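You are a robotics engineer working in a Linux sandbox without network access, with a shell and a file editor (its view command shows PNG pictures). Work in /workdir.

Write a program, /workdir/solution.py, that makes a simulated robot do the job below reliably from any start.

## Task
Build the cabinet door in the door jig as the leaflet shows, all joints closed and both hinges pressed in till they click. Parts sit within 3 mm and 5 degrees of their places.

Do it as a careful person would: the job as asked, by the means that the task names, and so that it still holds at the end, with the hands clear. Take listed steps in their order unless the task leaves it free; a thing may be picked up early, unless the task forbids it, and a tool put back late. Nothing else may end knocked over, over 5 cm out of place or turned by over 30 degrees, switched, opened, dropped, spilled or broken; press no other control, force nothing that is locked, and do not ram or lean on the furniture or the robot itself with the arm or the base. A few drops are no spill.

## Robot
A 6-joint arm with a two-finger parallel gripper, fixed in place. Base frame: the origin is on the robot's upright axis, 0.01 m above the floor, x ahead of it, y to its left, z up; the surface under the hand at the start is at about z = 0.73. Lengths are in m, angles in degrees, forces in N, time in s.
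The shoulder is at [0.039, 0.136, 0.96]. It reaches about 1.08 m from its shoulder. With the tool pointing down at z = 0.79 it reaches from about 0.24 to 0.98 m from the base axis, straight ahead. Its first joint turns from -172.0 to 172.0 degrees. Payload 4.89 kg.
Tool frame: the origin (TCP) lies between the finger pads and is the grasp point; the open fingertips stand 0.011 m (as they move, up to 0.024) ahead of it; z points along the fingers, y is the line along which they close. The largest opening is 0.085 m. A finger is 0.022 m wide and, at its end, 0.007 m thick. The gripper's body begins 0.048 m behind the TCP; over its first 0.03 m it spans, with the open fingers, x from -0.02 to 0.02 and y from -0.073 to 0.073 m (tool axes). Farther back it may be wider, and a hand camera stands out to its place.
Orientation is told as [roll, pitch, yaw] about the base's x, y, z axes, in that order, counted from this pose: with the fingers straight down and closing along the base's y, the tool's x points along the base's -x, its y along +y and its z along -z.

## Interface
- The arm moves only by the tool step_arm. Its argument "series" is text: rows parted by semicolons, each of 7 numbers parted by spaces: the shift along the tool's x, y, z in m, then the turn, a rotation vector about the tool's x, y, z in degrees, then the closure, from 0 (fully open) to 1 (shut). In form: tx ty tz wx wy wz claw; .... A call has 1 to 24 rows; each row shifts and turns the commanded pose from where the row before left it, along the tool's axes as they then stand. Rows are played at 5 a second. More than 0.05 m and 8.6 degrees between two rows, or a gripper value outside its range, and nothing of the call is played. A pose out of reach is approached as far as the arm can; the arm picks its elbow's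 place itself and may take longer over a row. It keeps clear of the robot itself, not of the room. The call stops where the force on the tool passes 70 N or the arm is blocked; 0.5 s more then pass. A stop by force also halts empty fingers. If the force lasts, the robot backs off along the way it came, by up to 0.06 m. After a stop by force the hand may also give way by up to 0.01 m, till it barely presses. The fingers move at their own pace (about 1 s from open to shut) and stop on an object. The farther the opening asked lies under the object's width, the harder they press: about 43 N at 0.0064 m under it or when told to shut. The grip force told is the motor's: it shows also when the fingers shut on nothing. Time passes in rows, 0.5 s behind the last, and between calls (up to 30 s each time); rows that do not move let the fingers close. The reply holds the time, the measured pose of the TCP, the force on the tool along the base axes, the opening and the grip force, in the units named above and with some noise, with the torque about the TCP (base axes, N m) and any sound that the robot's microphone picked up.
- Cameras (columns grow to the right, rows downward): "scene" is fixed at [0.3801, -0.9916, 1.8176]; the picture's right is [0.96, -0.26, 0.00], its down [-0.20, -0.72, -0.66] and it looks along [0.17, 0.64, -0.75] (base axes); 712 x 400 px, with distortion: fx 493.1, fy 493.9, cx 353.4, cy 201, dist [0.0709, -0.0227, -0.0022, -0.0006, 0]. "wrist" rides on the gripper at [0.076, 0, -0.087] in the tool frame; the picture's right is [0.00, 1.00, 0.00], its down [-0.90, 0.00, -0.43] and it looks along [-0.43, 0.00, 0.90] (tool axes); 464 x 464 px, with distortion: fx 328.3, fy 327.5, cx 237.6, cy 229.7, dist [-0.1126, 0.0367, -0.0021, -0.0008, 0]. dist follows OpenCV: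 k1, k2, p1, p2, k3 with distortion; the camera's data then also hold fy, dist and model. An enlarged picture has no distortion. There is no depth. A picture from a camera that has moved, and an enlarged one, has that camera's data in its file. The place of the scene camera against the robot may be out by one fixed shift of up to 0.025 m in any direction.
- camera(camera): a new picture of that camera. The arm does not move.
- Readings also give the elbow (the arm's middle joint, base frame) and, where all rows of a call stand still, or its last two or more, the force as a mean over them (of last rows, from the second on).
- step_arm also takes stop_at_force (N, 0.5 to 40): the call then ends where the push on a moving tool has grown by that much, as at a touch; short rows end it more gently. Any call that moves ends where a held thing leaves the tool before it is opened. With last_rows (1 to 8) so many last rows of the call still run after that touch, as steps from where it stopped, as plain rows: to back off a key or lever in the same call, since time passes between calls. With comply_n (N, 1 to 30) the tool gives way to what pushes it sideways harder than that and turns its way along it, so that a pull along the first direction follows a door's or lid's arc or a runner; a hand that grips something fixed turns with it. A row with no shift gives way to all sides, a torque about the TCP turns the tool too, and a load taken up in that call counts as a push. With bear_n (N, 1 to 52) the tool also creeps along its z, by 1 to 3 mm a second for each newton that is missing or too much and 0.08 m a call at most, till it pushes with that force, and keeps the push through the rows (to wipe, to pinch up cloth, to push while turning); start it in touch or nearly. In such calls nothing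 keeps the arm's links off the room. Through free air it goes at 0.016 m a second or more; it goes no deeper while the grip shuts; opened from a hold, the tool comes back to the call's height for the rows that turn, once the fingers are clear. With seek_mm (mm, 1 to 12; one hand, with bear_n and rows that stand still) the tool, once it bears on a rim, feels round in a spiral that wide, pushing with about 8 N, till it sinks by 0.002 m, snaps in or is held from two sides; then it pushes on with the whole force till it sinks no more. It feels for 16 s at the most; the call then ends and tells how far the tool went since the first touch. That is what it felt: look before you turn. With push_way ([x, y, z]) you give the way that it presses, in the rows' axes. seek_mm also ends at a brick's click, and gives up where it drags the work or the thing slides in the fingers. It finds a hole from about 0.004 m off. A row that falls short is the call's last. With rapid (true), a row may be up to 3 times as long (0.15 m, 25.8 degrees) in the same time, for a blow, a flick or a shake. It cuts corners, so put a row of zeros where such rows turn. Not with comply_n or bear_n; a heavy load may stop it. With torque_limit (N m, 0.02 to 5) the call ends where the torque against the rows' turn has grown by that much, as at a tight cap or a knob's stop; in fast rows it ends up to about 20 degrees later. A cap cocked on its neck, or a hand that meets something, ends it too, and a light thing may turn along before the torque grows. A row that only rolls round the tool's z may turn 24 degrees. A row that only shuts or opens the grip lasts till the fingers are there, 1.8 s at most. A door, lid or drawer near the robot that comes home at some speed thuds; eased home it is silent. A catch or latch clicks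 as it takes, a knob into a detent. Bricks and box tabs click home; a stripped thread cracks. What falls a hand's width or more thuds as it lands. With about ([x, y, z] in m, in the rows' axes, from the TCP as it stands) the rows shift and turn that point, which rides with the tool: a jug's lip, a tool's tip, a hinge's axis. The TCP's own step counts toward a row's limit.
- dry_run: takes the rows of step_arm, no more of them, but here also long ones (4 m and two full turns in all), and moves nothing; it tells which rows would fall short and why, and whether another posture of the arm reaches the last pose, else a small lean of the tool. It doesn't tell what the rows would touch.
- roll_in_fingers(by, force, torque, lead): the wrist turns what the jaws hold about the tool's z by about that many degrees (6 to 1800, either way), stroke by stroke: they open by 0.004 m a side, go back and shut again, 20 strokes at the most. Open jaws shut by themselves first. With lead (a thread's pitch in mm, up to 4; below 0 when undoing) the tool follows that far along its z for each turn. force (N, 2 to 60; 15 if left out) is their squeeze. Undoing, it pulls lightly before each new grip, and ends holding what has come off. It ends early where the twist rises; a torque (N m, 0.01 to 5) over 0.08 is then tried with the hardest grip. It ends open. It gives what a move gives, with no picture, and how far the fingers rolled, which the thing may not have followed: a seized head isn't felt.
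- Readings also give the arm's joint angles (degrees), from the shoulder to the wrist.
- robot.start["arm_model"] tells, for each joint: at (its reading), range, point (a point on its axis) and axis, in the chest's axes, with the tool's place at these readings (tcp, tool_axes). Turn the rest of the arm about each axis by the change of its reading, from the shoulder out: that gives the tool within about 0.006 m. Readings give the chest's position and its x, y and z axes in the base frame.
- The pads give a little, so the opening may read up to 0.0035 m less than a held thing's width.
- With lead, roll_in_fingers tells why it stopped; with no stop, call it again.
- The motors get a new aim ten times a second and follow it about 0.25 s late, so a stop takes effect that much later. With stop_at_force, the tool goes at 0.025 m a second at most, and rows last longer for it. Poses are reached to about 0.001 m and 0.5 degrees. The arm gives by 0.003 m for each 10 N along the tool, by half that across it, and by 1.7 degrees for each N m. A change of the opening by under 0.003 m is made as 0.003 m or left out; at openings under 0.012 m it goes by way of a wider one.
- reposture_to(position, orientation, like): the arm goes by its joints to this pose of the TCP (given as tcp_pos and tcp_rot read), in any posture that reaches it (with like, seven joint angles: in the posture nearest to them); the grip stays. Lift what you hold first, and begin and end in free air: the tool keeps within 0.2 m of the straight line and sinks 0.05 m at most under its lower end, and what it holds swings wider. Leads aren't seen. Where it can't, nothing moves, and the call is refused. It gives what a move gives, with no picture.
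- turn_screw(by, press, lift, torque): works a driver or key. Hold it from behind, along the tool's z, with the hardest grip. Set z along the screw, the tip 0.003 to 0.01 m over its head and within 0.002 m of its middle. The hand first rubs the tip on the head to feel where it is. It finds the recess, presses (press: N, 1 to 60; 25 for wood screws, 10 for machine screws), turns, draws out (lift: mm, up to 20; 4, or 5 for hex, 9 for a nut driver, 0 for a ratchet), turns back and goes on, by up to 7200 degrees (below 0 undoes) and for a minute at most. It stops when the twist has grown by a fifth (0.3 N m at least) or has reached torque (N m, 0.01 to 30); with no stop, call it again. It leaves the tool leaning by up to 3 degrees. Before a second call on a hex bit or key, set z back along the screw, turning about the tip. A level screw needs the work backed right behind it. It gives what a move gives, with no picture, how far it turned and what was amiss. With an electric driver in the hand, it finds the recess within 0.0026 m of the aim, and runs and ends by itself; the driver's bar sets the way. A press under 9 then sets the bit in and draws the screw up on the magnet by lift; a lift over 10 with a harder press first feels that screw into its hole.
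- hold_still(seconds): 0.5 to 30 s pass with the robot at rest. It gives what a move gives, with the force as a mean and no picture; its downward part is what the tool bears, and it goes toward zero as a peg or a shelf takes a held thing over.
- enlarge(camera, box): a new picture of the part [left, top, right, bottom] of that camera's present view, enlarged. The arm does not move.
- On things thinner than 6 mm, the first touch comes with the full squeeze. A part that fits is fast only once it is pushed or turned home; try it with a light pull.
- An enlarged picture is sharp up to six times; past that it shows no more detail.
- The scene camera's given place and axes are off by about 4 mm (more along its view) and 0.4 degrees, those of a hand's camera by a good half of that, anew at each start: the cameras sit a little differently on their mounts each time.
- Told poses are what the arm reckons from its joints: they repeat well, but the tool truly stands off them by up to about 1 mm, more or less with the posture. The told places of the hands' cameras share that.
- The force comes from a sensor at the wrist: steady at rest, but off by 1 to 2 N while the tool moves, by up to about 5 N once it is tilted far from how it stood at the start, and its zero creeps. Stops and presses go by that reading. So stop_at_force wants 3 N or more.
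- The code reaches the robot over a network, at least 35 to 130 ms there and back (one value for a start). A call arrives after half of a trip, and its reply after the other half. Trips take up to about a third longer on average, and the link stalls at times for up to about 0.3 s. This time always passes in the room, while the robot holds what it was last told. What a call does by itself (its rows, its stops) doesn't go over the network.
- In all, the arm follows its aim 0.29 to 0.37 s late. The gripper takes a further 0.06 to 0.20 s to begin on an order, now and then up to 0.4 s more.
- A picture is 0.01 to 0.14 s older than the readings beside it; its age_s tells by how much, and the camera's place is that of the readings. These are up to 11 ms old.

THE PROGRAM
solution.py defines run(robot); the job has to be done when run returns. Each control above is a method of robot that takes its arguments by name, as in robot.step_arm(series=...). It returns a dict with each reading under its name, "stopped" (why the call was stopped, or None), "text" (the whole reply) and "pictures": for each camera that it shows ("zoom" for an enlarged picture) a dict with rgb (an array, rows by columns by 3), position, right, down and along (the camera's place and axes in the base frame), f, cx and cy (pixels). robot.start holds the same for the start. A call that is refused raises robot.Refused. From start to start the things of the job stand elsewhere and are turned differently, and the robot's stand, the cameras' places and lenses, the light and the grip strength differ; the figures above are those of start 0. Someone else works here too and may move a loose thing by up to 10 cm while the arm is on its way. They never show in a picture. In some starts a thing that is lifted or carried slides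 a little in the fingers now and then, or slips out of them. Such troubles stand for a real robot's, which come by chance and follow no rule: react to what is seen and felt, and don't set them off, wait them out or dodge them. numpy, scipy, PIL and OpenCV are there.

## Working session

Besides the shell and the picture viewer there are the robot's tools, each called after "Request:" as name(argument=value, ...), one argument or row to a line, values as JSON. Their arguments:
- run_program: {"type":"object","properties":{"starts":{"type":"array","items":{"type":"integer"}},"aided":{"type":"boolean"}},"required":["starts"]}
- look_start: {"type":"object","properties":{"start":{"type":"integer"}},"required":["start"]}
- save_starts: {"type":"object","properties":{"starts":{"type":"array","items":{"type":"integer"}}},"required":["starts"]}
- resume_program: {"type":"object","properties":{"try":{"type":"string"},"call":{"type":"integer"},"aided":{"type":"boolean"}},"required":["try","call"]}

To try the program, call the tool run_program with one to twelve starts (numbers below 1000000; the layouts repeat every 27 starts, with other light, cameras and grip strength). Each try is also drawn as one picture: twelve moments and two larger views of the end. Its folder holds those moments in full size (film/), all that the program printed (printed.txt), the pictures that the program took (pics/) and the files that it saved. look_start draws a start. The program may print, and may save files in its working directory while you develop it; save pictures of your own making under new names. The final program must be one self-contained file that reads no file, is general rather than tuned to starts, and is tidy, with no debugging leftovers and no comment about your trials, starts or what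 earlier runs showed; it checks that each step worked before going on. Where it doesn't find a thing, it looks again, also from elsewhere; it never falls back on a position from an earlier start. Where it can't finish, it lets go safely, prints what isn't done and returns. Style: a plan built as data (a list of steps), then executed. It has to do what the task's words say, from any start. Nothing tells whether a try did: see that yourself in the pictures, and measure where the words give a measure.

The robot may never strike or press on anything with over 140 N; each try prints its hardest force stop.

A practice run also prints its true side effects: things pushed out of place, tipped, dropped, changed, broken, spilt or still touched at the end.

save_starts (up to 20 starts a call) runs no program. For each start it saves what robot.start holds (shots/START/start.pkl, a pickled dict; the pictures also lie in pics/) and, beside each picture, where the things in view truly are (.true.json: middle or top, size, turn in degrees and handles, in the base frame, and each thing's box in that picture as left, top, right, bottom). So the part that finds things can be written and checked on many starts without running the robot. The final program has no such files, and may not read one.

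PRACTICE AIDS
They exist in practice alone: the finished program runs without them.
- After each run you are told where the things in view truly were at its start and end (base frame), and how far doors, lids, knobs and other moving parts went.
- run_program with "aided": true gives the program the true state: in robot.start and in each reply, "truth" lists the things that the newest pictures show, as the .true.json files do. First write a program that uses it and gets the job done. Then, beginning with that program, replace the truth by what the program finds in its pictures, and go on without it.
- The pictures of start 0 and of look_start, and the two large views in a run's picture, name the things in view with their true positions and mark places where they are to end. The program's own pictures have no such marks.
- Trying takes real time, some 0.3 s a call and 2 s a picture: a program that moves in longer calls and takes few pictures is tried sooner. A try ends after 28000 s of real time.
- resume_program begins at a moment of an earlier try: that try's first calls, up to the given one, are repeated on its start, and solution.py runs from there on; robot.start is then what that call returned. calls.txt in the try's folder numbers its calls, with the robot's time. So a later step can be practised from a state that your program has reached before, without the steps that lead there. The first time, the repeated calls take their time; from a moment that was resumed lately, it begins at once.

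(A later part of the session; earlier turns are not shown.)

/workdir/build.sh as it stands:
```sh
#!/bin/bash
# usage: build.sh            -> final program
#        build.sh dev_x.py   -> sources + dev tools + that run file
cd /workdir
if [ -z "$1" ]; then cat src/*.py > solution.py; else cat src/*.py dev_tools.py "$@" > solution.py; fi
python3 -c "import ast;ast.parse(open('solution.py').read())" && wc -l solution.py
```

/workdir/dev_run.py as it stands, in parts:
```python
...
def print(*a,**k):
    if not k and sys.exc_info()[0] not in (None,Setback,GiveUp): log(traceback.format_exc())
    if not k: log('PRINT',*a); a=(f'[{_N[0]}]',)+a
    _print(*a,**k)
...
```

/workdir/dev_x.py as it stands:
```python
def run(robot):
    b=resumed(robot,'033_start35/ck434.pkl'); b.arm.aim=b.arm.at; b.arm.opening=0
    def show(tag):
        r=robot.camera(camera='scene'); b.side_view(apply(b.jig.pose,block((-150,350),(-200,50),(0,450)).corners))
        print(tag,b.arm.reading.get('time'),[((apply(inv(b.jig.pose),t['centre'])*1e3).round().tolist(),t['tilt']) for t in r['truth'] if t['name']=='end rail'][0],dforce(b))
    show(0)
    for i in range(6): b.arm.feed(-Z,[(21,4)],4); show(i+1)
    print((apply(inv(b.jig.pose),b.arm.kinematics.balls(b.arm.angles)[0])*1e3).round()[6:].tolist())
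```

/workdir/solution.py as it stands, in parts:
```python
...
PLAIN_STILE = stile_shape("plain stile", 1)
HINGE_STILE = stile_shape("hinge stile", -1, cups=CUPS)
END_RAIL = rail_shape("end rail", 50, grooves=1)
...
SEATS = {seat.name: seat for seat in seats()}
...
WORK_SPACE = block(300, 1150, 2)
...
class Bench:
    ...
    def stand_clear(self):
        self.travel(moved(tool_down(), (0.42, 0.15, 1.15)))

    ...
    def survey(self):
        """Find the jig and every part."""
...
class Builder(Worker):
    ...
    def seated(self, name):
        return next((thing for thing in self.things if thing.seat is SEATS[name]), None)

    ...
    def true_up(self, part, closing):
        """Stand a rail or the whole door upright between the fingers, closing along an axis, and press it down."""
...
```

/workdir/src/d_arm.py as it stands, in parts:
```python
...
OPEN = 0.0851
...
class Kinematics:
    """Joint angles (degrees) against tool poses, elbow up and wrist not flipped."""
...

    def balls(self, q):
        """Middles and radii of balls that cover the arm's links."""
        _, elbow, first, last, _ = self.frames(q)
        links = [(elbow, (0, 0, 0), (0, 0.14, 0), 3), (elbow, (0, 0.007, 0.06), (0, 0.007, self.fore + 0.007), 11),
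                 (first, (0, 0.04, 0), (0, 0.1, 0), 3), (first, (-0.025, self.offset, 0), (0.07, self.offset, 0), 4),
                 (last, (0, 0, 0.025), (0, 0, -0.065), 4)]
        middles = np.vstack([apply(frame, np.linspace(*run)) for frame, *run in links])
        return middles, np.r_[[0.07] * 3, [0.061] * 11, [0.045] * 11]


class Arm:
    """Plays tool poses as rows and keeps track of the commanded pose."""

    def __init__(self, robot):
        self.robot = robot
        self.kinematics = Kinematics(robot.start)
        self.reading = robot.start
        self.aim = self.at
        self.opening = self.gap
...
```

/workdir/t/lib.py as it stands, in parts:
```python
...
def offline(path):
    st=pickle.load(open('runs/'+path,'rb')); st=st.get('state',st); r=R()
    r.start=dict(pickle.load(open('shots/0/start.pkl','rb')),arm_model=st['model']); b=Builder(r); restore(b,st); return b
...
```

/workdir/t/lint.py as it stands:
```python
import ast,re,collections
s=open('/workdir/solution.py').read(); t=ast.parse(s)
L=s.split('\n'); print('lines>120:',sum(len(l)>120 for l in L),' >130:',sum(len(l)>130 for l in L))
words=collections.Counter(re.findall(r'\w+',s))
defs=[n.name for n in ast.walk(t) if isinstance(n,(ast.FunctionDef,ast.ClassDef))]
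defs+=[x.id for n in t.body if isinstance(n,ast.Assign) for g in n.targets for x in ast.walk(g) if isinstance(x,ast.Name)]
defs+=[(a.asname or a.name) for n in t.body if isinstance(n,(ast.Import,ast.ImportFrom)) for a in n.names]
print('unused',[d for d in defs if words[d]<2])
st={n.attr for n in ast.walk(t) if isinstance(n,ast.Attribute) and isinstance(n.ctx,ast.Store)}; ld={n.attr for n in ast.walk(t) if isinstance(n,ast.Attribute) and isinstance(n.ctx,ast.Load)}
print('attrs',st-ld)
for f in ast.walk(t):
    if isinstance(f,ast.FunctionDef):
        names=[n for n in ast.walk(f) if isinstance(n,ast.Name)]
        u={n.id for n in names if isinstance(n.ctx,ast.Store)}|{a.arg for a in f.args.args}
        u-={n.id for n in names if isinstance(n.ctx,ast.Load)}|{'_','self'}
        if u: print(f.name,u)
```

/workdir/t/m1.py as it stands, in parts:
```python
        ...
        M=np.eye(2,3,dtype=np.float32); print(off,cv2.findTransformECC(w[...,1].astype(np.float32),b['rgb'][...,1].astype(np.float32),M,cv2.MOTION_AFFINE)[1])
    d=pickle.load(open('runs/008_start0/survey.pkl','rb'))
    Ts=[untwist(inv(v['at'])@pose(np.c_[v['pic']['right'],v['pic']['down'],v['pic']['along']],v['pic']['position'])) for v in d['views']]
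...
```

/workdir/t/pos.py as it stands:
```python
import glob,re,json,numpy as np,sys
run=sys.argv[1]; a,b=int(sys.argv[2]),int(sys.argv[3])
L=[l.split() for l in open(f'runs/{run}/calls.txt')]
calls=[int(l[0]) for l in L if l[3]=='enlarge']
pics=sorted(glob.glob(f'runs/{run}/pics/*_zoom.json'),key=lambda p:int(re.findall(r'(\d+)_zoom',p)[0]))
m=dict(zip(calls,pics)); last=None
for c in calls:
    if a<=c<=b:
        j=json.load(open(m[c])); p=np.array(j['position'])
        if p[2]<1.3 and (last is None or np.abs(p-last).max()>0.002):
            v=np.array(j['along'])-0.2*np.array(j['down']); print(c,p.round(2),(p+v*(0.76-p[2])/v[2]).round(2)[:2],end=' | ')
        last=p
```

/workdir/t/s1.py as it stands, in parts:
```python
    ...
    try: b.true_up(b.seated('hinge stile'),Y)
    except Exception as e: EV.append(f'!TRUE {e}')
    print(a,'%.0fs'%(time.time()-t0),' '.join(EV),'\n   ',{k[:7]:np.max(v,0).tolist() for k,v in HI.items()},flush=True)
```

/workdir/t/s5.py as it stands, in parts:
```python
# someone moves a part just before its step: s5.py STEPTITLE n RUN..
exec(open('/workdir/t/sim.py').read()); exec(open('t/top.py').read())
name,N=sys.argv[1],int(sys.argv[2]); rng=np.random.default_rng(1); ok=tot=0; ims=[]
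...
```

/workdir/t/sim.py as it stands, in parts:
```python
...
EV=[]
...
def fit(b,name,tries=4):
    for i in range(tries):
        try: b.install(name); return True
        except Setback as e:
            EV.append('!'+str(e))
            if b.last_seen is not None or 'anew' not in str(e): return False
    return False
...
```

```bash
cd /workdir && cp bak/solution_059.py solution.py && cat > t/w1.py <<'E'
exec(open('/workdir/t/sim.py').read())
if sys.argv[1]=='old':
    s=open('bak/059/d_arm.py').read(); s=s[s.index('    def balls'):s.index('class Arm')]; exec('class _K:\n'+s); Kinematics.balls=_K.balls
RUNS='042_start81 044_start109 042_start83 042_start84 044_start112 044_start113 042_start87 043_start115 042_start89 033_start36 044_start145 042_start92 044_start147 043_start94 044_start149 043_start96 044_start97 048_start44 048_start45 048_start46 048_start74 048_start48 048_start49 048_start50 048_start51 048_start52 048_start53'.split()
for k in map(int,sys.argv[2:]) if sys.argv[2:] else range(27):
    b=offline(RUNS[k]+'/survey.pkl'); b.arm.opening=OPEN; EV.clear(); t0=time.time()
    c=np.vstack([t.corners for t in b.things]+[b.jig.middle+WORK_SPACE.corners]); b.area=ConvexHull(c[c[:,2]<b.level+0.03,:2]).equations
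    for name in list(SEATS)[1:]:
        if not fit(b,name): EV.append('FAIL '+name); break
    try: b.true_up(b.seated('hinge stile'),Y); b.stand_clear()
    except Exception as e: EV.append(f'!TRUE {e}')
    print(k,' '.join(EV).replace('ss 0 ','.'),'|%.0fs'%(time.time()-t0),flush=True)
E
(timeout 570 python3 t/w1.py old > t/w_old.txt 2>&1 &); timeout 570 python3 t/w1.py new > t/w_new.txt 2>&1; sleep 3; wc -l t/w_*.txt; diff <(cut -d'|' -f1 t/w_old.txt) <(cut -d'|' -f1 t/w_new.txt); grep -E 'FAIL|!' t/w_new.txt
```

```text
   9 t/w_new.txt
   9 t/w_old.txt
  18 total
3,4c3,4
< 2 ps 0 cr 0 er 0 er 1 aside er 0 .ss 3 ....ss 1 ...hs 0 ch 1 ch 2 aside ch 0 
< 3 er 0 aside ps 0 cr 0 er 0 er 0 .ss 1 ....ss 1 ...hs 0 ch 0 ch 4 
---
> 2 ps 0 er 1 aside cr 0 er 0 er 0 .ss 3 ....ss 1 ...hs 0 ch 1 ch 2 
> 3 er 0 aside cr 0 aside ps 0 cr 0 er 0 er 0 .ss 1 ....ss 1 ...hs 0 ch 0 ch 4 
```

```bash
cd /workdir && cat t/w_new.txt; cut -d'|' -f2 t/w_old.txt | tr '\n' ' '; uptime; pgrep -af "python3 t/" ; (OMP_NUM_THREADS=1 python3 t/w1.py new $(seq 9 17) > t/w_new2.txt 2>&1 &); OMP_NUM_THREADS=1 timeout 560 python3 t/w1.py new $(seq 18 26) > t/w_new3.txt 2>&1; cat t/w_new2.txt t/w_new3.txt
```

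```text
0 er 11 aside ps 0 cr 5 er 0 er 2 ss 1 ...ss 1 ...hs 0 ch 0 ch 2 |73s
1 er 0 aside ps 0 cr 8 aside cr 0 er 0 er 0 ss 1 ...ss 1 ...hs 0 ch 0 ch 5 |67s
2 ps 0 er 1 aside cr 0 er 0 er 0 .ss 3 ....ss 1 ...hs 0 ch 1 ch 2 |67s
3 er 0 aside cr 0 aside ps 0 cr 0 er 0 er 0 .ss 1 ....ss 1 ...hs 0 ch 0 ch 4 |65s
4 er 0 aside er 0 aside ps 0 cr 0 er 0 er 0 .ss 1 ....ss 1 ...hs 0 ch 0 ch 1 |75s
5 er 0 aside ps 0 cr 2 er 0 er 0 .ss 1 ....ss 1 ...hs 0 ch 0 ch 3 aside ch 1 |46s
6 er 0 aside ps 0 cr 0 er 0 er 0 .ss 1 ....ss 1 ...hs 0 ch 0 ch 1 |41s
7 ch 0 aside ps 0 cr 0 er 5 er 2 .ss 1 ....ss 1 ...hs 0 ch 0 ch 2 |52s
8 ps 0 cr 2 er 0 er 1 .ss 1 ....ss 1 ...hs 0 ch 0 ch 3 |38s
73s 68s 67s 61s 75s 46s 41s 52s 38s  08:00:29 up 14:24,  0 users,  load average: 0.23, 1.11, 0.81
9 ch 2 aside ps 0 cr 0 er 0 er 0 ss 1 ...ss 1 ...hs 0 ch 0 ch 1 |50s
10 cr 0 aside er 6 aside ps 0 cr 0 er 1 er 0 ss 1 ...ss 1 ...hs 0 ch 0 ch 3 |51s
11 er 0 aside cr 0 aside er 0 aside ps 0 cr 0 er 0 er 0 ss 1 ...ss 1 ...hs 0 ch 0 ch 4 |49s
12 er 7 aside ch 0 aside er 8 aside ps 0 cr 0 er 0 er 3 .ss 3 ....ss 1 ...hs 0 ch 0 ch 0 aside ch 0 |129s
13 er 0 aside er 6 aside ps 0 cr 4 er 0 er 0 aside er 0 .ss 3 .ss 2 ..ss 1 ...hs 0 ch 1 ch 6 aside ch 4 |80s
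14 er 0 aside ps 0 cr 0 er 0 er 0 .ss 3 ....ss 1 ...hs 0 ch 0 ch 1 |48s
15 er 1 aside ps 0 cr 0 er 0 er 0 aside er 0 ss 1 ...ss 1 ...hs 0 ch 0 ch 4 |50s
16 cr 0 aside ch 4 aside ch 4 aside ps 0 cr 0 er 0 er 1 .ss 1 ....ss 1 ...hs 0 ch 0 ch 4 |62s
18 er 8 aside ps 0 cr 0 er 0 er 0 .ss 3 ....ss 1 ...hs 0 ch 2 ch 4 |60s
19 ps 0 er 0 aside cr 1 er 0 er 0 .ss 1 ....ss 1 ...hs 0 ch 0 ch 2 |62s
20 cr 3 aside er 0 aside er 3 aside ps 0 cr 0 er 0 er 0 .ss 3 ....ss 1 ...hs 0 ch 0 ch 4 |89s
21 ch 1 aside ps 0 cr 0 er 2 drag26 er 0 ss 1 ...ss 1 ...hs 0 ch 0 ch 1 |75s
22 er 0 aside ch 2 aside er 0 aside ps 0 cr 3 er 0 er 0 .ss 3 ....ss 1 ...hs 0 ch 0 ch 2 |83s
23 er 6 aside cr 0 aside ps 0 er 0 aside cr 0 er 0 er 0 .ss 1 ....ss 1 ...hs 0 ch 4 ch 5 |58s
24 er 6 aside drag29 ch 3 aside cr 0 aside ps 0 cr 0 er 1 er 0 .ss 1 ....ss 1 ...hs 0 ch 0 ch 6 |81s
```

```bash
cd /workdir && timeout 400 python3 t/w1.py new 25 26; tail -1 t/w_new2.txt; ./build.sh && python3 t/lint.py; awk 'length>120' solution.py | wc -l; mkdir -p bak/065 && cp src/* bak/065/ && cp solution.py bak/solution_065.py
```

```text
25 ch 1 aside cr 0 aside ps 0 cr 0 er 0 er 0 ss 1 ...ss 1 ...hs 0 ch 0 ch 4 |57s
26 er 4 aside ps 0 cr 4 er 0 er 0 ss 1 ...ss 1 ...hs 0 ch 0 ch 4 |48s
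17 er 0 aside ps 0 cr 0 er 0 er 0 ss 1 ...ss 1 ...hs 0 ch 0 ch 5 |55s
2465 solution.py
lines>120: 0  >130: 0
unused []
attrs set()
0
```

Request:
run_program(
  starts=[1036,1037,1038,1039,1040,1041,1042,1043,1044,1045,1046,1047],
)

```text
start 1036: the program ran to its end; ended at 1148 s after 713 calls; force stops 0; side effects: none; picture: runs/065_start1036/film.png
truly, at the start (base frame, m): plain stile middle [0.69, -0.111, 0.771], turned -94.0 degrees; end rail middle [0.607, 0.299, 0.756], turned -121.0 degrees; end rail middle [0.895, -0.076, 0.763], turned 140.0 degrees; center rail middle [0.805, -0.079, 0.768], turned 121.0 degrees; door slat middle [0.577, -0.438, 0.776], turned -94.0 degrees; door slat middle [0.613, -0.442, 0.776], turned -94.0 degrees; door slat middle [0.649, -0.445, 0.776], turned -94.0 degrees; door slat middle [0.685, -0.445, 0.776], turned -94.0 degrees; door slat middle [0.72, -0.451, 0.776], turned -94.0 degrees; door slat middle [0.757, -0.449, 0.776], turned -94.0 degrees; door slat middle [0.792, -0.455, 0.776], turned -94.0 degrees; door slat middle [0.828, -0.459, 0.776], turned -94.0 degrees; hinge stile middle [0.605, -0.106, 0.756], turned -94.0 degrees; cup hinge middle [0.667, 0.343, 0.756], turned 88.0 degrees; cup hinge middle [0.836, 0.282, 0.756], turned 129.0 degrees; slat block middle [0.702, -0.448, 0.757], turned -94.0 degrees
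truly, at the end (base frame, m): plain stile middle [0.794, -0.118, 0.783], turned 86.0 degrees; end rail middle [0.783, -0.288, 0.88], turned 86.0 degrees; end rail middle [0.805, 0.052, 0.88], turned -94.0 degrees; center rail middle [0.794, -0.118, 0.88], turned -94.0 degrees; door slat middle [0.789, -0.201, 0.939], turned -94.0 degrees; door slat middle [0.789, -0.201, 0.899], turned -94.0 degrees; door slat middle [0.789, -0.201, 0.86], turned -94.0 degrees; door slat middle [0.789, -0.2, 0.82], turned -94.0 degrees; door slat middle [0.8, -0.036, 0.939], turned -94.0 degrees; door slat middle [0.8, -0.036, 0.899], turned -94.0 degrees; door slat middle [0.8, -0.036, 0.86], turned -94.0 degrees; door slat middle [0.799, -0.036, 0.82], turned -94.0 degrees; hinge stile middle [0.794, -0.118, 0.978], turned -94.0 degrees; cup hinge middle [0.751, -0.221, 0.98], turned -94.0 degrees; cup hinge middle [0.765, -0.011, 0.98], turned -94.0 degrees
The door is built.

start 1037: the program ran to its end; ended at 2520 s after 1389 calls; force stops 0; side effects: cd hinge on the floor; picture: runs/065_start1037/film.png
truly, at the start (base frame, m): plain stile middle [0.609, 0.024, 0.762], turned -97.0 degrees; end rail middle [0.871, 0.057, 0.746], turned 155.0 degrees; end rail middle [0.83, 0.026, 0.765], turned -147.0 degrees; center rail middle [0.702, -0.015, 0.758], turned -162.0 degrees; door slat middle [0.526, -0.328, 0.766], turned -118.0 degrees; door slat middle [0.557, -0.346, 0.766], turned -118.0 degrees; door slat middle [0.589, -0.364, 0.766], turned -118.0 degrees; door slat middle [0.621, -0.379, 0.766], turned -118.0 degrees; door slat middle [0.651, -0.399, 0.766], turned -118.0 degrees; door slat middle [0.685, -0.412, 0.766], turned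 -118.0 degrees; door slat middle [0.715, -0.432, 0.766], turned -118.0 degrees; door slat middle [0.746, -0.451, 0.766], turned -118.0 degrees; hinge stile middle [0.535, -0.035, 0.746], turned -94.0 degrees; cup hinge middle [0.549, 0.305, 0.747], turned 155.0 degrees; cup hinge middle [0.629, 0.462, 0.747], turned 41.0 degrees; slat block middle [0.636, -0.389, 0.748], turned -118.0 degrees
truly, at the end (base frame, m): plain stile middle [0.73, -0.039, 0.774], turned -93.0 degrees; end rail middle [0.722, -0.209, 0.871], turned 88.0 degrees; end rail middle [0.737, 0.132, 0.871], turned -93.0 degrees; center rail middle [0.73, -0.039, 0.871], turned -93.0 degrees; door slat middle [0.726, -0.121, 0.929], turned -92.0 degrees; door slat middle [0.726, -0.121, 0.889], turned -92.0 degrees; door slat middle [0.726, -0.122, 0.85], turned -92.0 degrees; door slat middle [0.726, -0.122, 0.81], turned -92.0 degrees; door slat middle [0.733, 0.044, 0.929], turned -92.0 degrees; door slat middle [0.734, 0.043, 0.889], turned -92.0 degrees; door slat middle [0.734, 0.044, 0.85], turned -92.0 degrees; door slat middle [0.733, 0.045, 0.81], turned -93.0 degrees; hinge stile middle [0.73, -0.039, 0.968], turned -92.0 degrees; cup hinge middle [0.689, -0.142, 0.971], turned -92.0 degrees; cup hinge middle [0.285, -0.217, 0.007], turned -172.0 degrees
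fit the left hinge: the cup hinge slipped out of the fingers
fit the left hinge: the cup hinge is not where it was
fit the left hinge: the cup hinge is not where it was
fit the left hinge: the cup hinge cannot be gripped as it lies
fit the left hinge: the cup hinge is not where it was
fit the left hinge: the cup hinge is not seen under the fingers
fit the left hinge: the cup hinge is not where it was
fit the left hinge: the cup hinge is not where it was
fit the left hinge: the cup hinge is not seen under the fingers
fit the left hinge: the cup hinge is not where it was
fit the left hinge: the cup hinge is not where it was
fit the left hinge: the cup hinge is not where it was
fit the left hinge: the cup hinge is not where it was
fit the left hinge: the cup hinge is not where it was
fit the left hinge: the cup hinge is not where it was
fit the left hinge: the cup hinge is not where it was
fit the left hinge: the cup hinge is not where it was
fit the left hinge: the cup hinge cannot be gripped as it lies
fit the left hinge: the cup hinge is not where it was
fit the left hinge: the cup hinge is not where it was
Not done: fit the left hinge; check the door

start 1038: the program ran to its end; ended at 1552 s after 918 calls; force stops 0; side effects: none; picture: runs/065_start1038/film.png
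truly, at the start (base frame, m): plain stile middle [0.674, -0.113, 0.763], turned 80.0 degrees; end rail middle [0.884, 0.274, 0.754], turned -113.0 degrees; end rail middle [0.909, -0.036, 0.747], turned -169.0 degrees; center rail middle [0.771, 0.329, 0.747], turned -54.0 degrees; door slat middle [0.681, -0.447, 0.767], turned -99.0 degrees; door slat middle [0.716, -0.454, 0.767], turned -99.0 degrees; door slat middle [0.751, -0.461, 0.767], turned -99.0 degrees; door slat middle [0.787, -0.465, 0.767], turned -99.0 degrees; door slat middle [0.822, -0.474, 0.767], turned -99.0 degrees; door slat middle [0.859, -0.475, 0.767], turned -99.0 degrees; door slat middle [0.894, -0.484, 0.767], turned -99.0 degrees; door slat middle [0.929, -0.492, 0.767], turned -99.0 degrees; hinge stile middle [0.564, 0.182, 0.747], turned 94.0 degrees; cup hinge middle [0.949, 0.211, 0.775], turned 83.0 degrees; cup hinge middle [0.744, 0.401, 0.748], turned -92.0 degrees; rail block middle [0.784, 0.201, 0.754], turned -97.0 degrees
truly, at the end (base frame, m): plain stile middle [0.798, -0.137, 0.775], turned 92.0 degrees; end rail middle [0.792, 0.033, 0.872], turned -88.0 degrees; end rail middle [0.805, -0.307, 0.872], turned 92.0 degrees; center rail middle [0.799, -0.136, 0.872], turned 92.0 degrees; door slat middle [0.802, -0.219, 0.93], turned 92.0 degrees; door slat middle [0.802, -0.219, 0.89], turned 92.0 degrees; door slat middle [0.802, -0.218, 0.851], turned 92.0 degrees; door slat middle [0.802, -0.218, 0.811], turned 92.0 degrees; door slat middle [0.795, -0.054, 0.93], turned 92.0 degrees; door slat middle [0.795, -0.054, 0.89], turned 92.0 degrees; door slat middle [0.795, -0.055, 0.851], turned 92.0 degrees; door slat middle [0.795, -0.054, 0.811], turned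 92.0 degrees; hinge stile middle [0.798, -0.137, 0.969], turned -88.0 degrees; cup hinge middle [0.758, -0.033, 0.971], turned -88.0 degrees; cup hinge middle [0.766, -0.243, 0.971], turned -88.0 degrees
fit the plain stile: the cup hinge is not where it was
fit the left slat 1: the slat slipped out of the fingers
fit the right slat 2: the slat slipped out of the fingers
fit the right hinge: the cup hinge is not seen under the fingers
The door is built.

start 1039: the program ran to its end; ended at 1383 s after 857 calls; force stops 0; side effects: none; picture: runs/065_start1039/film.png
truly, at the start (base frame, m): plain stile middle [0.736, 0.018, 0.764], turned -88.0 degrees; end rail middle [0.934, 0.195, 0.755], turned 151.0 degrees; end rail middle [0.94, 0.088, 0.754], turned -23.0 degrees; center rail middle [0.7, 0.419, 0.748], turned 97.0 degrees; door slat middle [0.721, -0.425, 0.769], turned -63.0 degrees; door slat middle [0.754, -0.41, 0.769], turned -63.0 degrees; door slat middle [0.786, -0.395, 0.769], turned -63.0 degrees; door slat middle [0.817, -0.376, 0.769], turned -63.0 degrees; door slat middle [0.851, -0.363, 0.769], turned -63.0 degrees; door slat middle [0.881, -0.343, 0.769], turned -63.0 degrees; door slat middle [0.914, -0.329, 0.769], turned -63.0 degrees; door slat middle [0.947, -0.314, 0.769], turned -63.0 degrees; hinge stile middle [0.644, 0.187, 0.748], turned -97.0 degrees; cup hinge middle [0.845, 0.564, 0.749], turned 145.0 degrees; cup hinge middle [0.734, 0.508, 0.749], turned 60.0 degrees
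truly, at the end (base frame, m): plain stile middle [0.844, 0.016, 0.776], turned -88.0 degrees; end rail middle [0.838, 0.187, 0.873], turned -88.0 degrees; end rail middle [0.85, -0.154, 0.873], turned 92.0 degrees; center rail middle [0.844, 0.016, 0.873], turned -88.0 degrees; door slat middle [0.847, -0.067, 0.931], turned 92.0 degrees; door slat middle [0.847, -0.066, 0.892], turned 92.0 degrees; door slat middle [0.847, -0.066, 0.852], turned 92.0 degrees; door slat middle [0.847, -0.066, 0.813], turned 92.0 degrees; door slat middle [0.841, 0.099, 0.931], turned 92.0 degrees; door slat middle [0.841, 0.099, 0.892], turned 92.0 degrees; door slat middle [0.841, 0.099, 0.852], turned 92.0 degrees; door slat middle [0.841, 0.099, 0.813], turned 92.0 degrees; hinge stile middle [0.844, 0.017, 0.97], turned -88.0 degrees; cup hinge middle [0.811, -0.09, 0.973], turned -88.0 degrees; cup hinge middle [0.804, 0.12, 0.973], turned -88.0 degrees
fit the right hinge: the cup hinge is not where it was
The door is built.

start 1040: the program ran to its end; ended at 1111 s after 732 calls; force stops 0; side effects: none; picture: runs/065_start1040/film.png
truly, at the start (base frame, m): plain stile middle [0.933, 0.067, 0.769], turned -85.0 degrees; end rail middle [0.802, -0.126, 0.766], turned -73.0 degrees; end rail middle [0.62, 0.103, 0.754], turned 0.0 degrees; center rail middle [0.71, 0.342, 0.754], turned 124.0 degrees; door slat middle [0.707, -0.549, 0.774], turned -66.0 degrees; door slat middle [0.741, -0.536, 0.774], turned -66.0 degrees; door slat middle [0.774, -0.522, 0.774], turned -66.0 degrees; door slat middle [0.806, -0.506, 0.774], turned -66.0 degrees; door slat middle [0.84, -0.494, 0.774], turned -66.0 degrees; door slat middle [0.871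, -0.475, 0.774], turned -66.0 degrees; door slat middle [0.906, -0.464, 0.774], turned -66.0 degrees; door slat middle [0.939, -0.451, 0.774], turned -66.0 degrees; hinge stile middle [0.649, -0.199, 0.754], turned -81.0 degrees; cup hinge middle [0.82, 0.428, 0.754], turned -8.0 degrees; cup hinge middle [0.627, 0.362, 0.754], turned -54.0 degrees; rail block middle [0.767, 0.169, 0.76], turned -85.0 degrees
truly, at the end (base frame, m): plain stile middle [0.842, -0.125, 0.781], turned 95.0 degrees; end rail middle [0.827, 0.044, 0.878], turned -85.0 degrees; end rail middle [0.856, -0.295, 0.878], turned 95.0 degrees; center rail middle [0.842, -0.126, 0.878], turned -85.0 degrees; door slat middle [0.849, -0.208, 0.937], turned 94.0 degrees; door slat middle [0.849, -0.208, 0.897], turned -85.0 degrees; door slat middle [0.849, -0.208, 0.858], turned -85.0 degrees; door slat middle [0.849, -0.208, 0.818], turned -85.0 degrees; door slat middle [0.835, -0.044, 0.937], turned -85.0 degrees; door slat middle [0.835, -0.043, 0.897], turned -85.0 degrees; door slat middle [0.835, -0.043, 0.858], turned -85.0 degrees; door slat middle [0.835, -0.044, 0.818], turned 95.0 degrees; hinge stile middle [0.841, -0.126, 0.976], turned -85.0 degrees; cup hinge middle [0.814, -0.234, 0.978], turned -85.0 degrees; cup hinge middle [0.797, -0.024, 0.978], turned -85.0 degrees
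The door is built.

start 1041: the program ran to its end; ended at 1083 s after 684 calls; force stops 0; side effects: none; picture: runs/065_start1041/film.png
truly, at the start (base frame, m): plain stile middle [0.694, -0.087, 0.766], turned -85.0 degrees; end rail middle [0.885, 0.208, 0.751], turned -164.0 degrees; end rail middle [0.893, -0.101, 0.757], turned 122.0 degrees; center rail middle [0.751, 0.315, 0.751], turned 80.0 degrees; door slat middle [0.557, -0.454, 0.771], turned -87.0 degrees; door slat middle [0.593, -0.454, 0.771], turned -87.0 degrees; door slat middle [0.629, -0.453, 0.771], turned -87.0 degrees; door slat middle [0.665, -0.449, 0.771], turned -87.0 degrees; door slat middle [0.701, -0.45, 0.771], turned -87.0 degrees; door slat middle [0.737, -0.444, 0.771], turned -87.0 degrees; door slat middle [0.773, -0.445, 0.771], turned -87.0 degrees; door slat middle [0.809, -0.445, 0.771], turned -87.0 degrees; hinge stile middle [0.583, -0.095, 0.751], turned -98.0 degrees; cup hinge middle [0.851, 0.367, 0.751], turned 150.0 degrees; cup hinge middle [0.602, 0.376, 0.751], turned 165.0 degrees; slat block middle [0.683, -0.449, 0.752], turned -87.0 degrees
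truly, at the end (base frame, m): plain stile middle [0.778, -0.129, 0.778], turned 86.0 degrees; end rail middle [0.766, -0.299, 0.875], turned 86.0 degrees; end rail middle [0.79, 0.04, 0.875], turned -94.0 degrees; center rail middle [0.778, -0.13, 0.875], turned 86.0 degrees; door slat middle [0.772, -0.212, 0.933], turned -94.0 degrees; door slat middle [0.773, -0.212, 0.894], turned -94.0 degrees; door slat middle [0.772, -0.211, 0.855], turned -94.0 degrees; door slat middle [0.772, -0.212, 0.815], turned -94.0 degrees; door slat middle [0.784, -0.047, 0.933], turned -94.0 degrees; door slat middle [0.784, -0.048, 0.894], turned -94.0 degrees; door slat middle [0.784, -0.047, 0.855], turned -94.0 degrees; door slat middle [0.784, -0.047, 0.815], turned -94.0 degrees; hinge stile middle [0.778, -0.13, 0.972], turned -94.0 degrees; cup hinge middle [0.749, -0.023, 0.975], turned -94.0 degrees; cup hinge middle [0.734, -0.232, 0.975], turned -94.0 degrees
The door is built.

start 1042: the program ran to its end; ended at 1212 s after 786 calls; force stops 0; side effects: none; picture: runs/065_start1042/film.png
truly, at the start (base frame, m): plain stile middle [0.633, -0.045, 0.763], turned 94.0 degrees; end rail middle [0.802, 0.39, 0.747], turned 85.0 degrees; end rail middle [0.527, 0.292, 0.747], turned 141.0 degrees; center rail middle [0.743, 0.003, 0.759], turned 97.0 degrees; door slat middle [0.665, -0.367, 0.767], turned -82.0 degrees; door slat middle [0.7, -0.363, 0.767], turned -82.0 degrees; door slat middle [0.736, -0.359, 0.767], turned -82.0 degrees; door slat middle [0.772, -0.352, 0.767], turned -82.0 degrees; door slat middle [0.808, -0.35, 0.767], turned -82.0 degrees; door slat middle [0.843, -0.341, 0.767], turned -82.0 degrees; door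 slat middle [0.879, -0.34, 0.767], turned -82.0 degrees; door slat middle [0.915, -0.336, 0.767], turned -82.0 degrees; hinge stile middle [0.553, -0.019, 0.747], turned -93.0 degrees; cup hinge middle [0.833, 0.2, 0.748], turned -25.0 degrees; cup hinge middle [0.916, 0.296, 0.748], turned 88.0 degrees
truly, at the end (base frame, m): plain stile middle [0.762, -0.003, 0.775], turned -90.0 degrees; end rail middle [0.763, -0.174, 0.872], turned 90.0 degrees; end rail middle [0.762, 0.166, 0.872], turned -90.0 degrees; center rail middle [0.762, -0.004, 0.872], turned 90.0 degrees; door slat middle [0.762, -0.087, 0.93], turned 90.0 degrees; door slat middle [0.763, -0.087, 0.89], turned 90.0 degrees; door slat middle [0.763, -0.086, 0.851], turned 90.0 degrees; door slat middle [0.762, -0.086, 0.811], turned 90.0 degrees; door slat middle [0.762, 0.079, 0.93], turned 90.0 degrees; door slat middle [0.763, 0.079, 0.89], turned 90.0 degrees; door slat middle [0.763, 0.079, 0.851], turned 90.0 degrees; door slat middle [0.762, 0.078, 0.811], turned 90.0 degrees; hinge stile middle [0.762, -0.004, 0.969], turned -90.0 degrees; cup hinge middle [0.726, 0.101, 0.972], turned -90.0 degrees; cup hinge middle [0.726, -0.109, 0.972], turned -90.0 degrees
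The door is built.

start 1043: the program ran to its end; ended at 1212 s after 749 calls; force stops 0; side effects: none; picture: runs/065_start1043/film.png
truly, at the start (base frame, m): plain stile middle [0.689, -0.134, 0.763], turned 97.0 degrees; end rail middle [0.921, -0.006, 0.75], turned 108.0 degrees; end rail middle [0.788, 0.468, 0.748], turned 20.0 degrees; center rail middle [0.772, 0.386, 0.761], turned -180.0 degrees; door slat middle [0.584, -0.417, 0.768], turned -92.0 degrees; door slat middle [0.62, -0.42, 0.768], turned -92.0 degrees; door slat middle [0.656, -0.422, 0.768], turned -92.0 degrees; door slat middle [0.692, -0.421, 0.768], turned -92.0 degrees; door slat middle [0.728, -0.425, 0.768], turned -92.0 degrees; door slat middle [0.764, -0.422, 0.768], turned -92.0 degrees; door slat middle [0.8, -0.427, 0.768], turned -92.0 degrees; door slat middle [0.836, -0.43, 0.768], turned -92.0 degrees; hinge stile middle [0.559, -0.124, 0.748], turned -95.0 degrees; cup hinge middle [0.646, 0.263, 0.748], turned 118.0 degrees; cup hinge middle [0.692, 0.423, 0.748], turned 12.0 degrees
truly, at the end (base frame, m): plain stile middle [0.786, -0.081, 0.775], turned 85.0 degrees; end rail middle [0.77, -0.25, 0.872], turned 85.0 degrees; end rail middle [0.802, 0.088, 0.872], turned -95.0 degrees; center rail middle [0.786, -0.08, 0.872], turned 85.0 degrees; door slat middle [0.778, -0.162, 0.93], turned 84.0 degrees; door slat middle [0.778, -0.162, 0.891], turned 84.0 degrees; door slat middle [0.778, -0.162, 0.852], turned 84.0 degrees; door slat middle [0.778, -0.162, 0.812], turned 84.0 degrees; door slat middle [0.794, 0.002, 0.93], turned 84.0 degrees; door slat middle [0.794, 0.002, 0.891], turned 84.0 degrees; door slat middle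 [0.794, 0.002, 0.852], turned 84.0 degrees; door slat middle [0.794, 0.002, 0.812], turned 85.0 degrees; hinge stile middle [0.786, -0.081, 0.97], turned -95.0 degrees; cup hinge middle [0.76, 0.027, 0.972], turned -95.0 degrees; cup hinge middle [0.74, -0.182, 0.972], turned -95.0 degrees
fit the left rail: the end rail is not seen under the fingers
fit the left rail: the end rail is not where it was
check the door: the top of the door stood 2.4 mm out and was trued up
The door is built.

start 1044: the program ran to its end; ended at 1162 s after 767 calls; force stops 0; side effects: none; picture: runs/065_start1044/film.png
truly, at the start (base frame, m): plain stile middle [0.756, -0.188, 0.761], turned -91.0 degrees; end rail middle [0.946, -0.102, 0.745], turned 168.0 degrees; end rail middle [0.882, -0.029, 0.753], turned 0.0 degrees; center rail middle [0.78, 0.178, 0.769], turned -135.0 degrees; door slat middle [0.648, -0.573, 0.765], turned -84.0 degrees; door slat middle [0.684, -0.57, 0.765], turned -84.0 degrees; door slat middle [0.72, -0.567, 0.765], turned -84.0 degrees; door slat middle [0.756, -0.561, 0.765], turned -84.0 degrees; door slat middle [0.792, -0.56, 0.765], turned -84.0 degrees; door slat middle [0.827, -0.552, 0.765], turned -84.0 degrees; door slat middle [0.863, -0.552, 0.765], turned -84.0 degrees; door slat middle [0.899, -0.55, 0.765], turned -84.0 degrees; hinge stile middle [0.666, -0.185, 0.745], turned 90.0 degrees; cup hinge middle [0.858, 0.232, 0.746], turned 93.0 degrees; cup hinge middle [0.68, 0.292, 0.746], turned -72.0 degrees; rail block middle [0.78, 0.113, 0.752], turned -90.0 degrees
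truly, at the end (base frame, m): plain stile middle [0.816, -0.181, 0.773], turned -92.0 degrees; end rail middle [0.809, -0.351, 0.87], turned 88.0 degrees; end rail middle [0.823, -0.011, 0.87], turned -92.0 degrees; center rail middle [0.816, -0.181, 0.87], turned -92.0 degrees; door slat middle [0.812, -0.264, 0.928], turned -93.0 degrees; door slat middle [0.812, -0.264, 0.888], turned -93.0 degrees; door slat middle [0.812, -0.264, 0.849], turned -92.0 degrees; door slat middle [0.812, -0.263, 0.809], turned -92.0 degrees; door slat middle [0.819, -0.099, 0.928], turned -93.0 degrees; door slat middle [0.819, -0.099, 0.888], turned -93.0 degrees; door slat middle [0.819, -0.099, 0.849], turned -92.0 degrees; door slat middle [0.819, -0.099, 0.809], turned -92.0 degrees; hinge stile middle [0.815, -0.182, 0.967], turned -92.0 degrees; cup hinge middle [0.775, -0.285, 0.97], turned -92.0 degrees; cup hinge middle [0.784, -0.075, 0.97], turned -92.0 degrees
The door is built.

start 1045: the program ran to its end; ended at 1192 s after 748 calls; force stops 0; side effects: none; picture: runs/065_start1045/film.png
truly, at the start (base frame, m): plain stile middle [0.965, 0.026, 0.758], turned 86.0 degrees; end rail middle [0.601, 0.284, 0.742], turned 48.0 degrees; end rail middle [0.929, 0.161, 0.742], turned 175.0 degrees; center rail middle [0.871, 0.407, 0.742], turned 74.0 degrees; door slat middle [0.741, -0.29, 0.763], turned -108.0 degrees; door slat middle [0.775, -0.302, 0.763], turned -108.0 degrees; door slat middle [0.809, -0.314, 0.763], turned -108.0 degrees; door slat middle [0.844, -0.323, 0.763], turned -108.0 degrees; door slat middle [0.877, -0.337, 0.763], turned -108.0 degrees; door slat middle [0.913, -0.343, 0.763], turned -108.0 degrees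; door slat middle [0.946, -0.357, 0.763], turned -108.0 degrees; door slat middle [0.98, -0.37, 0.763], turned -108.0 degrees; hinge stile middle [0.682, -0.018, 0.742], turned -66.0 degrees; cup hinge middle [0.839, 0.483, 0.743], turned -106.0 degrees; cup hinge middle [0.734, 0.542, 0.743], turned -131.0 degrees
truly, at the end (base frame, m): plain stile middle [0.851, 0.031, 0.77], turned 97.0 degrees; end rail middle [0.83, 0.199, 0.867], turned -83.0 degrees; end rail middle [0.871, -0.138, 0.867], turned 97.0 degrees; center rail middle [0.851, 0.03, 0.867], turned -83.0 degrees; door slat middle [0.861, -0.052, 0.925], turned 97.0 degrees; door slat middle [0.861, -0.052, 0.886], turned 97.0 degrees; door slat middle [0.861, -0.052, 0.846], turned 97.0 degrees; door slat middle [0.861, -0.051, 0.807], turned 97.0 degrees; door slat middle [0.841, 0.112, 0.925], turned 97.0 degrees; door slat middle [0.841, 0.112, 0.886], turned 97.0 degrees; door slat middle [0.841, 0.113, 0.846], turned 97.0 degrees; door slat middle [0.841, 0.112, 0.807], turned 97.0 degrees; hinge stile middle [0.85, 0.03, 0.964], turned -83.0 degrees; cup hinge middle [0.802, 0.13, 0.967], turned -83.0 degrees; cup hinge middle [0.827, -0.078, 0.967], turned -83.0 degrees
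The door is built.

start 1046: the program ran to its end; ended at 1324 s after 830 calls; force stops 0; side effects: none; picture: runs/065_start1046/film.png
truly, at the start (base frame, m): plain stile middle [0.734, -0.071, 0.772], turned -90.0 degrees; end rail middle [0.9, 0.104, 0.756], turned -3.0 degrees; end rail middle [0.959, 0.015, 0.756], turned 144.0 degrees; center rail middle [0.839, -0.055, 0.78], turned 14.0 degrees; door slat middle [0.715, -0.418, 0.777], turned -70.0 degrees; door slat middle [0.749, -0.407, 0.777], turned -70.0 degrees; door slat middle [0.783, -0.396, 0.777], turned -70.0 degrees; door slat middle [0.816, -0.382, 0.777], turned -70.0 degrees; door slat middle [0.851, -0.373, 0.777], turned -70.0 degrees; door slat middle [0.884, -0.356, 0.777], turned -70.0 degrees; door slat middle [0.919, -0.347, 0.777], turned -70.0 degrees; door slat middle [0.953, -0.337, 0.777], turned -70.0 degrees; hinge stile middle [0.601, -0.09, 0.756], turned -100.0 degrees; cup hinge middle [0.926, 0.362, 0.757], turned -95.0 degrees; cup hinge middle [0.817, 0.396, 0.757], turned -26.0 degrees
truly, at the end (base frame, m): plain stile middle [0.81, -0.038, 0.784], turned 89.0 degrees; end rail middle [0.812, 0.133, 0.881], turned -91.0 degrees; end rail middle [0.809, -0.207, 0.881], turned 89.0 degrees; center rail middle [0.81, -0.037, 0.881], turned -91.0 degrees; door slat middle [0.81, -0.12, 0.939], turned 89.0 degrees; door slat middle [0.81, -0.12, 0.899], turned 89.0 degrees; door slat middle [0.81, -0.119, 0.86], turned 89.0 degrees; door slat middle [0.81, -0.119, 0.821], turned 90.0 degrees; door slat middle [0.811, 0.045, 0.939], turned 89.0 degrees; door slat middle [0.811, 0.045, 0.899], turned 89.0 degrees; door slat middle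 [0.811, 0.046, 0.86], turned 89.0 degrees; door slat middle [0.811, 0.045, 0.821], turned 90.0 degrees; hinge stile middle [0.81, -0.038, 0.978], turned -91.0 degrees; cup hinge middle [0.773, -0.142, 0.981], turned -91.0 degrees; cup hinge middle [0.775, 0.068, 0.981], turned -91.0 degrees
fit the center rail: the center rail is not seen under the fingers
fit the center rail: the center rail is not where it was
The door is built.

start 1047: the program ran to its end; ended at 1126 s after 720 calls; force stops 0; side effects: none; picture: runs/065_start1047/film.png
truly, at the start (base frame, m): plain stile middle [0.642, -0.054, 0.764], turned 99.0 degrees; end rail middle [0.717, 0.157, 0.748], turned 88.0 degrees; end rail middle [0.823, 0.336, 0.748], turned 114.0 degrees; center rail middle [0.515, 0.32, 0.748], turned -153.0 degrees; door slat middle [0.577, -0.523, 0.769], turned -71.0 degrees; door slat middle [0.612, -0.512, 0.769], turned -71.0 degrees; door slat middle [0.646, -0.502, 0.769], turned -71.0 degrees; door slat middle [0.679, -0.488, 0.769], turned -71.0 degrees; door slat middle [0.714, -0.479, 0.769], turned -71.0 degrees; door slat middle [0.747, -0.463, 0.769], turned -71.0 degrees; door slat middle [0.782, -0.454, 0.769], turned -71.0 degrees; door slat middle [0.817, -0.444, 0.769], turned -71.0 degrees; hinge stile middle [0.556, -0.086, 0.748], turned -90.0 degrees; cup hinge middle [0.816, 0.074, 0.754], turned -89.0 degrees; cup hinge middle [0.69, 0.42, 0.749], turned -89.0 degrees; slat block middle [0.697, -0.483, 0.75], turned -71.0 degrees
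truly, at the end (base frame, m): plain stile middle [0.747, -0.116, 0.776], turned 90.0 degrees; end rail middle [0.747, -0.286, 0.873], turned 90.0 degrees; end rail middle [0.747, 0.054, 0.873], turned -90.0 degrees; center rail middle [0.747, -0.116, 0.873], turned 90.0 degrees; door slat middle [0.747, -0.198, 0.931], turned -90.0 degrees; door slat middle [0.747, -0.198, 0.892], turned -90.0 degrees; door slat middle [0.747, -0.199, 0.852], turned -90.0 degrees; door slat middle [0.747, -0.198, 0.813], turned -90.0 degrees; door slat middle [0.747, -0.033, 0.931], turned -90.0 degrees; door slat middle [0.747, -0.033, 0.892], turned -90.0 degrees; door slat middle [0.748, -0.033, 0.852], turned -90.0 degrees; door slat middle [0.747, -0.034, 0.813], turned -90.0 degrees; hinge stile middle [0.747, -0.116, 0.97], turned -90.0 degrees; cup hinge middle [0.71, -0.221, 0.972], turned -90.0 degrees; cup hinge middle [0.711, -0.011, 0.972], turned -90.0 degrees
The door is built.
```

```bash
cd /workdir; cmp solution.py bak/solution_065.py && echo same; python3 t/pos.py 065_start1037 700 790 | tr '|' '\n' | head -30; awk '$1>=735 && $1<=775' runs/065_start1037/calls.txt | sed 's/ s step_arm/ a/; s/ s enlarge/ e/' | tr '\n' ';'
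```

```text
same
706 [ 0.53 -0.14  1.12] [ 0.91 -0.14] 
 710 [0.63 0.37 0.92] [0.63 0.46] 
 713 [0.63 0.49 0.94] [0.63 0.46] 
 716 [0.74 0.35 0.85] [0.67 0.42] 
 727 [0.49 0.04 1.07] [0.66 0.04] 
 729 [ 0.57 -0.11  1.07] [0.66 0.04] 
 731 [ 0.66 -0.17  1.14] [0.66 0.04] 
 733 [ 0.69 -0.01  1.11] [0.66 0.04] 
 735 [0.64 0.09 1.11] [0.66 0.04] 
 737 [ 0.61 -0.16  1.09] [0.71 0.  ] 
 740 [0.67 0.02 1.05] [ 0.7  -0.01] 
 744 [ 0.66 -0.    1.11] [ 0.7  -0.03] 
 746 [ 0.59 -0.22  1.14] [ 0.7  -0.03] 
 748 [ 0.53 -0.03  1.07] [ 0.7  -0.03] 
 750 [0.55 0.06 1.07] [ 0.7  -0.03] 
 752 [0.7  0.19 1.14] [ 0.7  -0.03] 
 754 [ 0.69 -0.01  1.13] [ 0.69 -0.08] 
 757 [ 0.57 -0.    1.02] [ 0.69 -0.08] 
 761 [0.57 0.34 1.17] [0.62 0.34] 
 763 [0.57 0.08 1.17] [0.62 0.08] 
 765 [ 0.57 -0.18  1.17] [ 0.62 -0.18] 
 767 [ 0.57 -0.44  1.17] [ 0.62 -0.44] 
 769 [ 0.68 -0.44  1.14] [ 0.82 -0.44] 
 771 [ 0.68 -0.18  1.14] [ 0.82 -0.18] 
 773 [0.68 0.08 1.14] [0.82 0.08] 
 775 [0.68 0.34 1.15] [0.82 0.34] 
 777 [0.67 0.25 1.15] [0.7  0.37] 
 779 [0.66 0.03 1.15] [0.7  0.15] 
 781 [ 0.66 -0.19  1.15] [ 0.7  -0.07] 
 783 [ 0.67 -0.43  1.15] [ 0.7  -0.31] 
735 1124.8 e;736 1138.1 a;737 1138.2 e;738 1138.2 e;739 1143.2 a;740 1143.3 e;741 1143.3 e;742 1145.0 a;743 1146.8 a;744 1146.9 e;745 1151.4 a;746 1151.5 e;747 1154.9 a;748 1154.9 e;749 1157.3 a;750 1157.3 e;751 1160.7 a;752 1160.7 e;753 1170.9 a;754 1170.9 e;755 1171.0 e;756 1174.7 a;757 1174.8 e;758 1174.8 e;759 1176.2 a;760 1180.2 a;761 1180.3 e;762 1183.3 a;763 1183.3 e;764 1186.3 a;765 1186.3 e;766 1189.0 a;767 1189.0 e;768 1191.1 a;769 1191.2 e;770 1193.8 a;771 1193.9 e;772 1196.7 a;773 1196.8 e;774 1199.5 a;775 1199.5 e;
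```

View /workdir/runs/065_start1037/film.png

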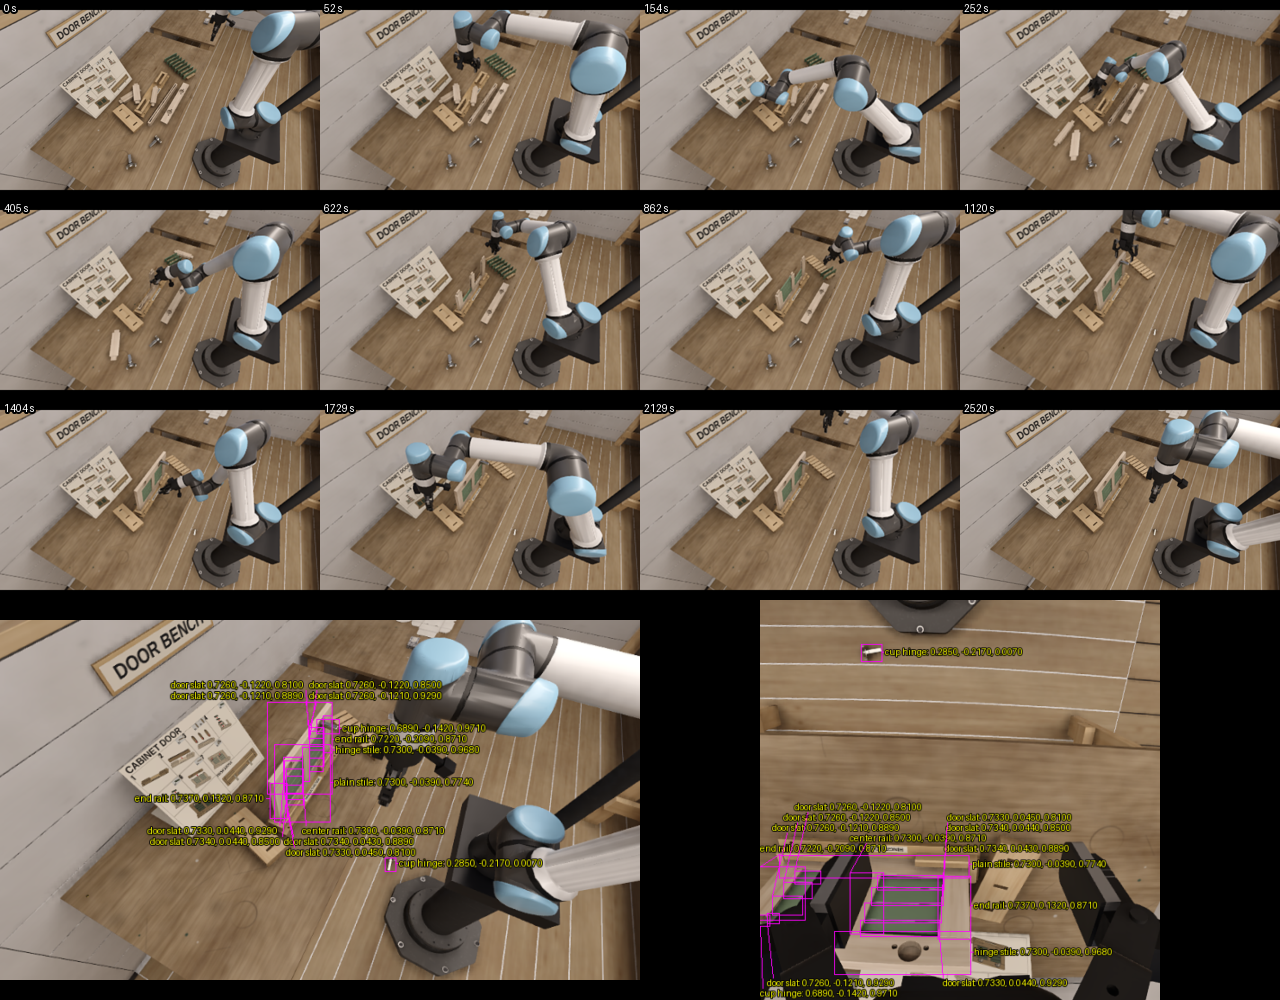

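```bash
cd /workdir && python3 - <<'E'
import numpy as np
# true end middles as reported: plain stile, 2 end rails, centre rail, hinge stile, 2 hinges
D={1038:[(.798,-.137,.775),(.792,.033,.872),(.805,-.307,.872),(.799,-.136,.872),(.798,-.137,.969),(.758,-.033,.971),(.766,-.243,.971)],
1039:[(.844,.016,.776),(.838,.187,.873),(.85,-.154,.873),(.844,.016,.873),(.844,.017,.97),(.804,.12,.973),(.811,-.09,.973)],
1040:[(.842,-.125,.781),(.827,.044,.878),(.856,-.295,.878),(.842,-.126,.878),(.841,-.126,.976),(.797,-.024,.978),(.814,-.234,.978)],
1041:[(.778,-.129,.778),(.79,.04,.875),(.766,-.299,.875),(.778,-.13,.875),(.778,-.13,.972),(.749,-.023,.975),(.734,-.232,.975)],
1042:[(.762,-.003,.775),(.762,.166,.872),(.763,-.174,.872),(.762,-.004,.872),(.762,-.004,.969),(.726,.101,.972),(.726,-.109,.972)],
1043:[(.786,-.081,.775),(.802,.088,.872),(.77,-.25,.872),(.786,-.08,.872),(.786,-.081,.97),(.76,.027,.972),(.74,-.182,.972)],
1044:[(.816,-.181,.773),(.823,-.011,.87),(.809,-.351,.87),(.816,-.181,.87),(.815,-.182,.967),(.784,-.075,.97),(.775,-.285,.97)],
1045:[(.851,.031,.77),(.83,.199,.867),(.871,-.138,.867),(.851,.03,.867),(.85,.03,.964),(.802,.13,.967),(.827,-.078,.967)],
1046:[(.81,-.038,.784),(.812,.133,.881),(.809,-.207,.881),(.81,-.037,.881),(.81,-.038,.978),(.775,.068,.981),(.773,-.142,.981)],
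1047:[(.747,-.116,.776),(.747,.054,.873),(.747,-.286,.873),(.747,-.116,.873),(.747,-.116,.97),(.711,-.011,.972),(.71,-.221,.972)]}
want=np.array([(0,0,0),(-170,0,97),(170,0,97),(0,0,97),(0,0,194),(-105,-36,196.5),(105,-36,196.5)])
for k,P in D.items():
    P=np.array(P)*1e3; x=P[2]-P[1]; x/=np.linalg.norm(x); R=np.c_[x,np.cross([0,0,1],x),[0,0,1]]
    print(k,'worst mm',np.linalg.norm((P-P[0])@R-want,axis=1).max().round(1))
E
cmp solution.py bak/solution_065.py && echo unchanged; grep -n -i -E "open\(|pickle|truth|start [0-9]|todo|debug|earlier run" solution.py; head -22 solution.py
```

```text
1038 worst mm 1.4
1039 worst mm 1.1
1040 worst mm 1.8
1041 worst mm 1.5
1042 worst mm 1.1
1043 worst mm 1.0
1044 worst mm 1.4
1045 worst mm 1.4
1046 worst mm 1.1
1047 worst mm 1.1
unchanged
"""Builds the cabinet door of the leaflet upright in the door jig.

Things are found by fitting their edges to pictures of the hand camera. The door's frame has its
origin on the jig's floor, X along the jig (to the right as seen from the hinge side), Y away from
the hinge side and Z up; each part's own frame lies as it does in the finished door.
"""
import functools
import itertools
from collections import namedtuple

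import cv2
import numpy as np
from scipy.spatial import ConvexHull
from scipy.spatial.transform import Rotation

MM = 0.001
X, Y, Z = np.eye(3)


class Setback(Exception):
    """A step did not work out, but it may be tried again."""
```

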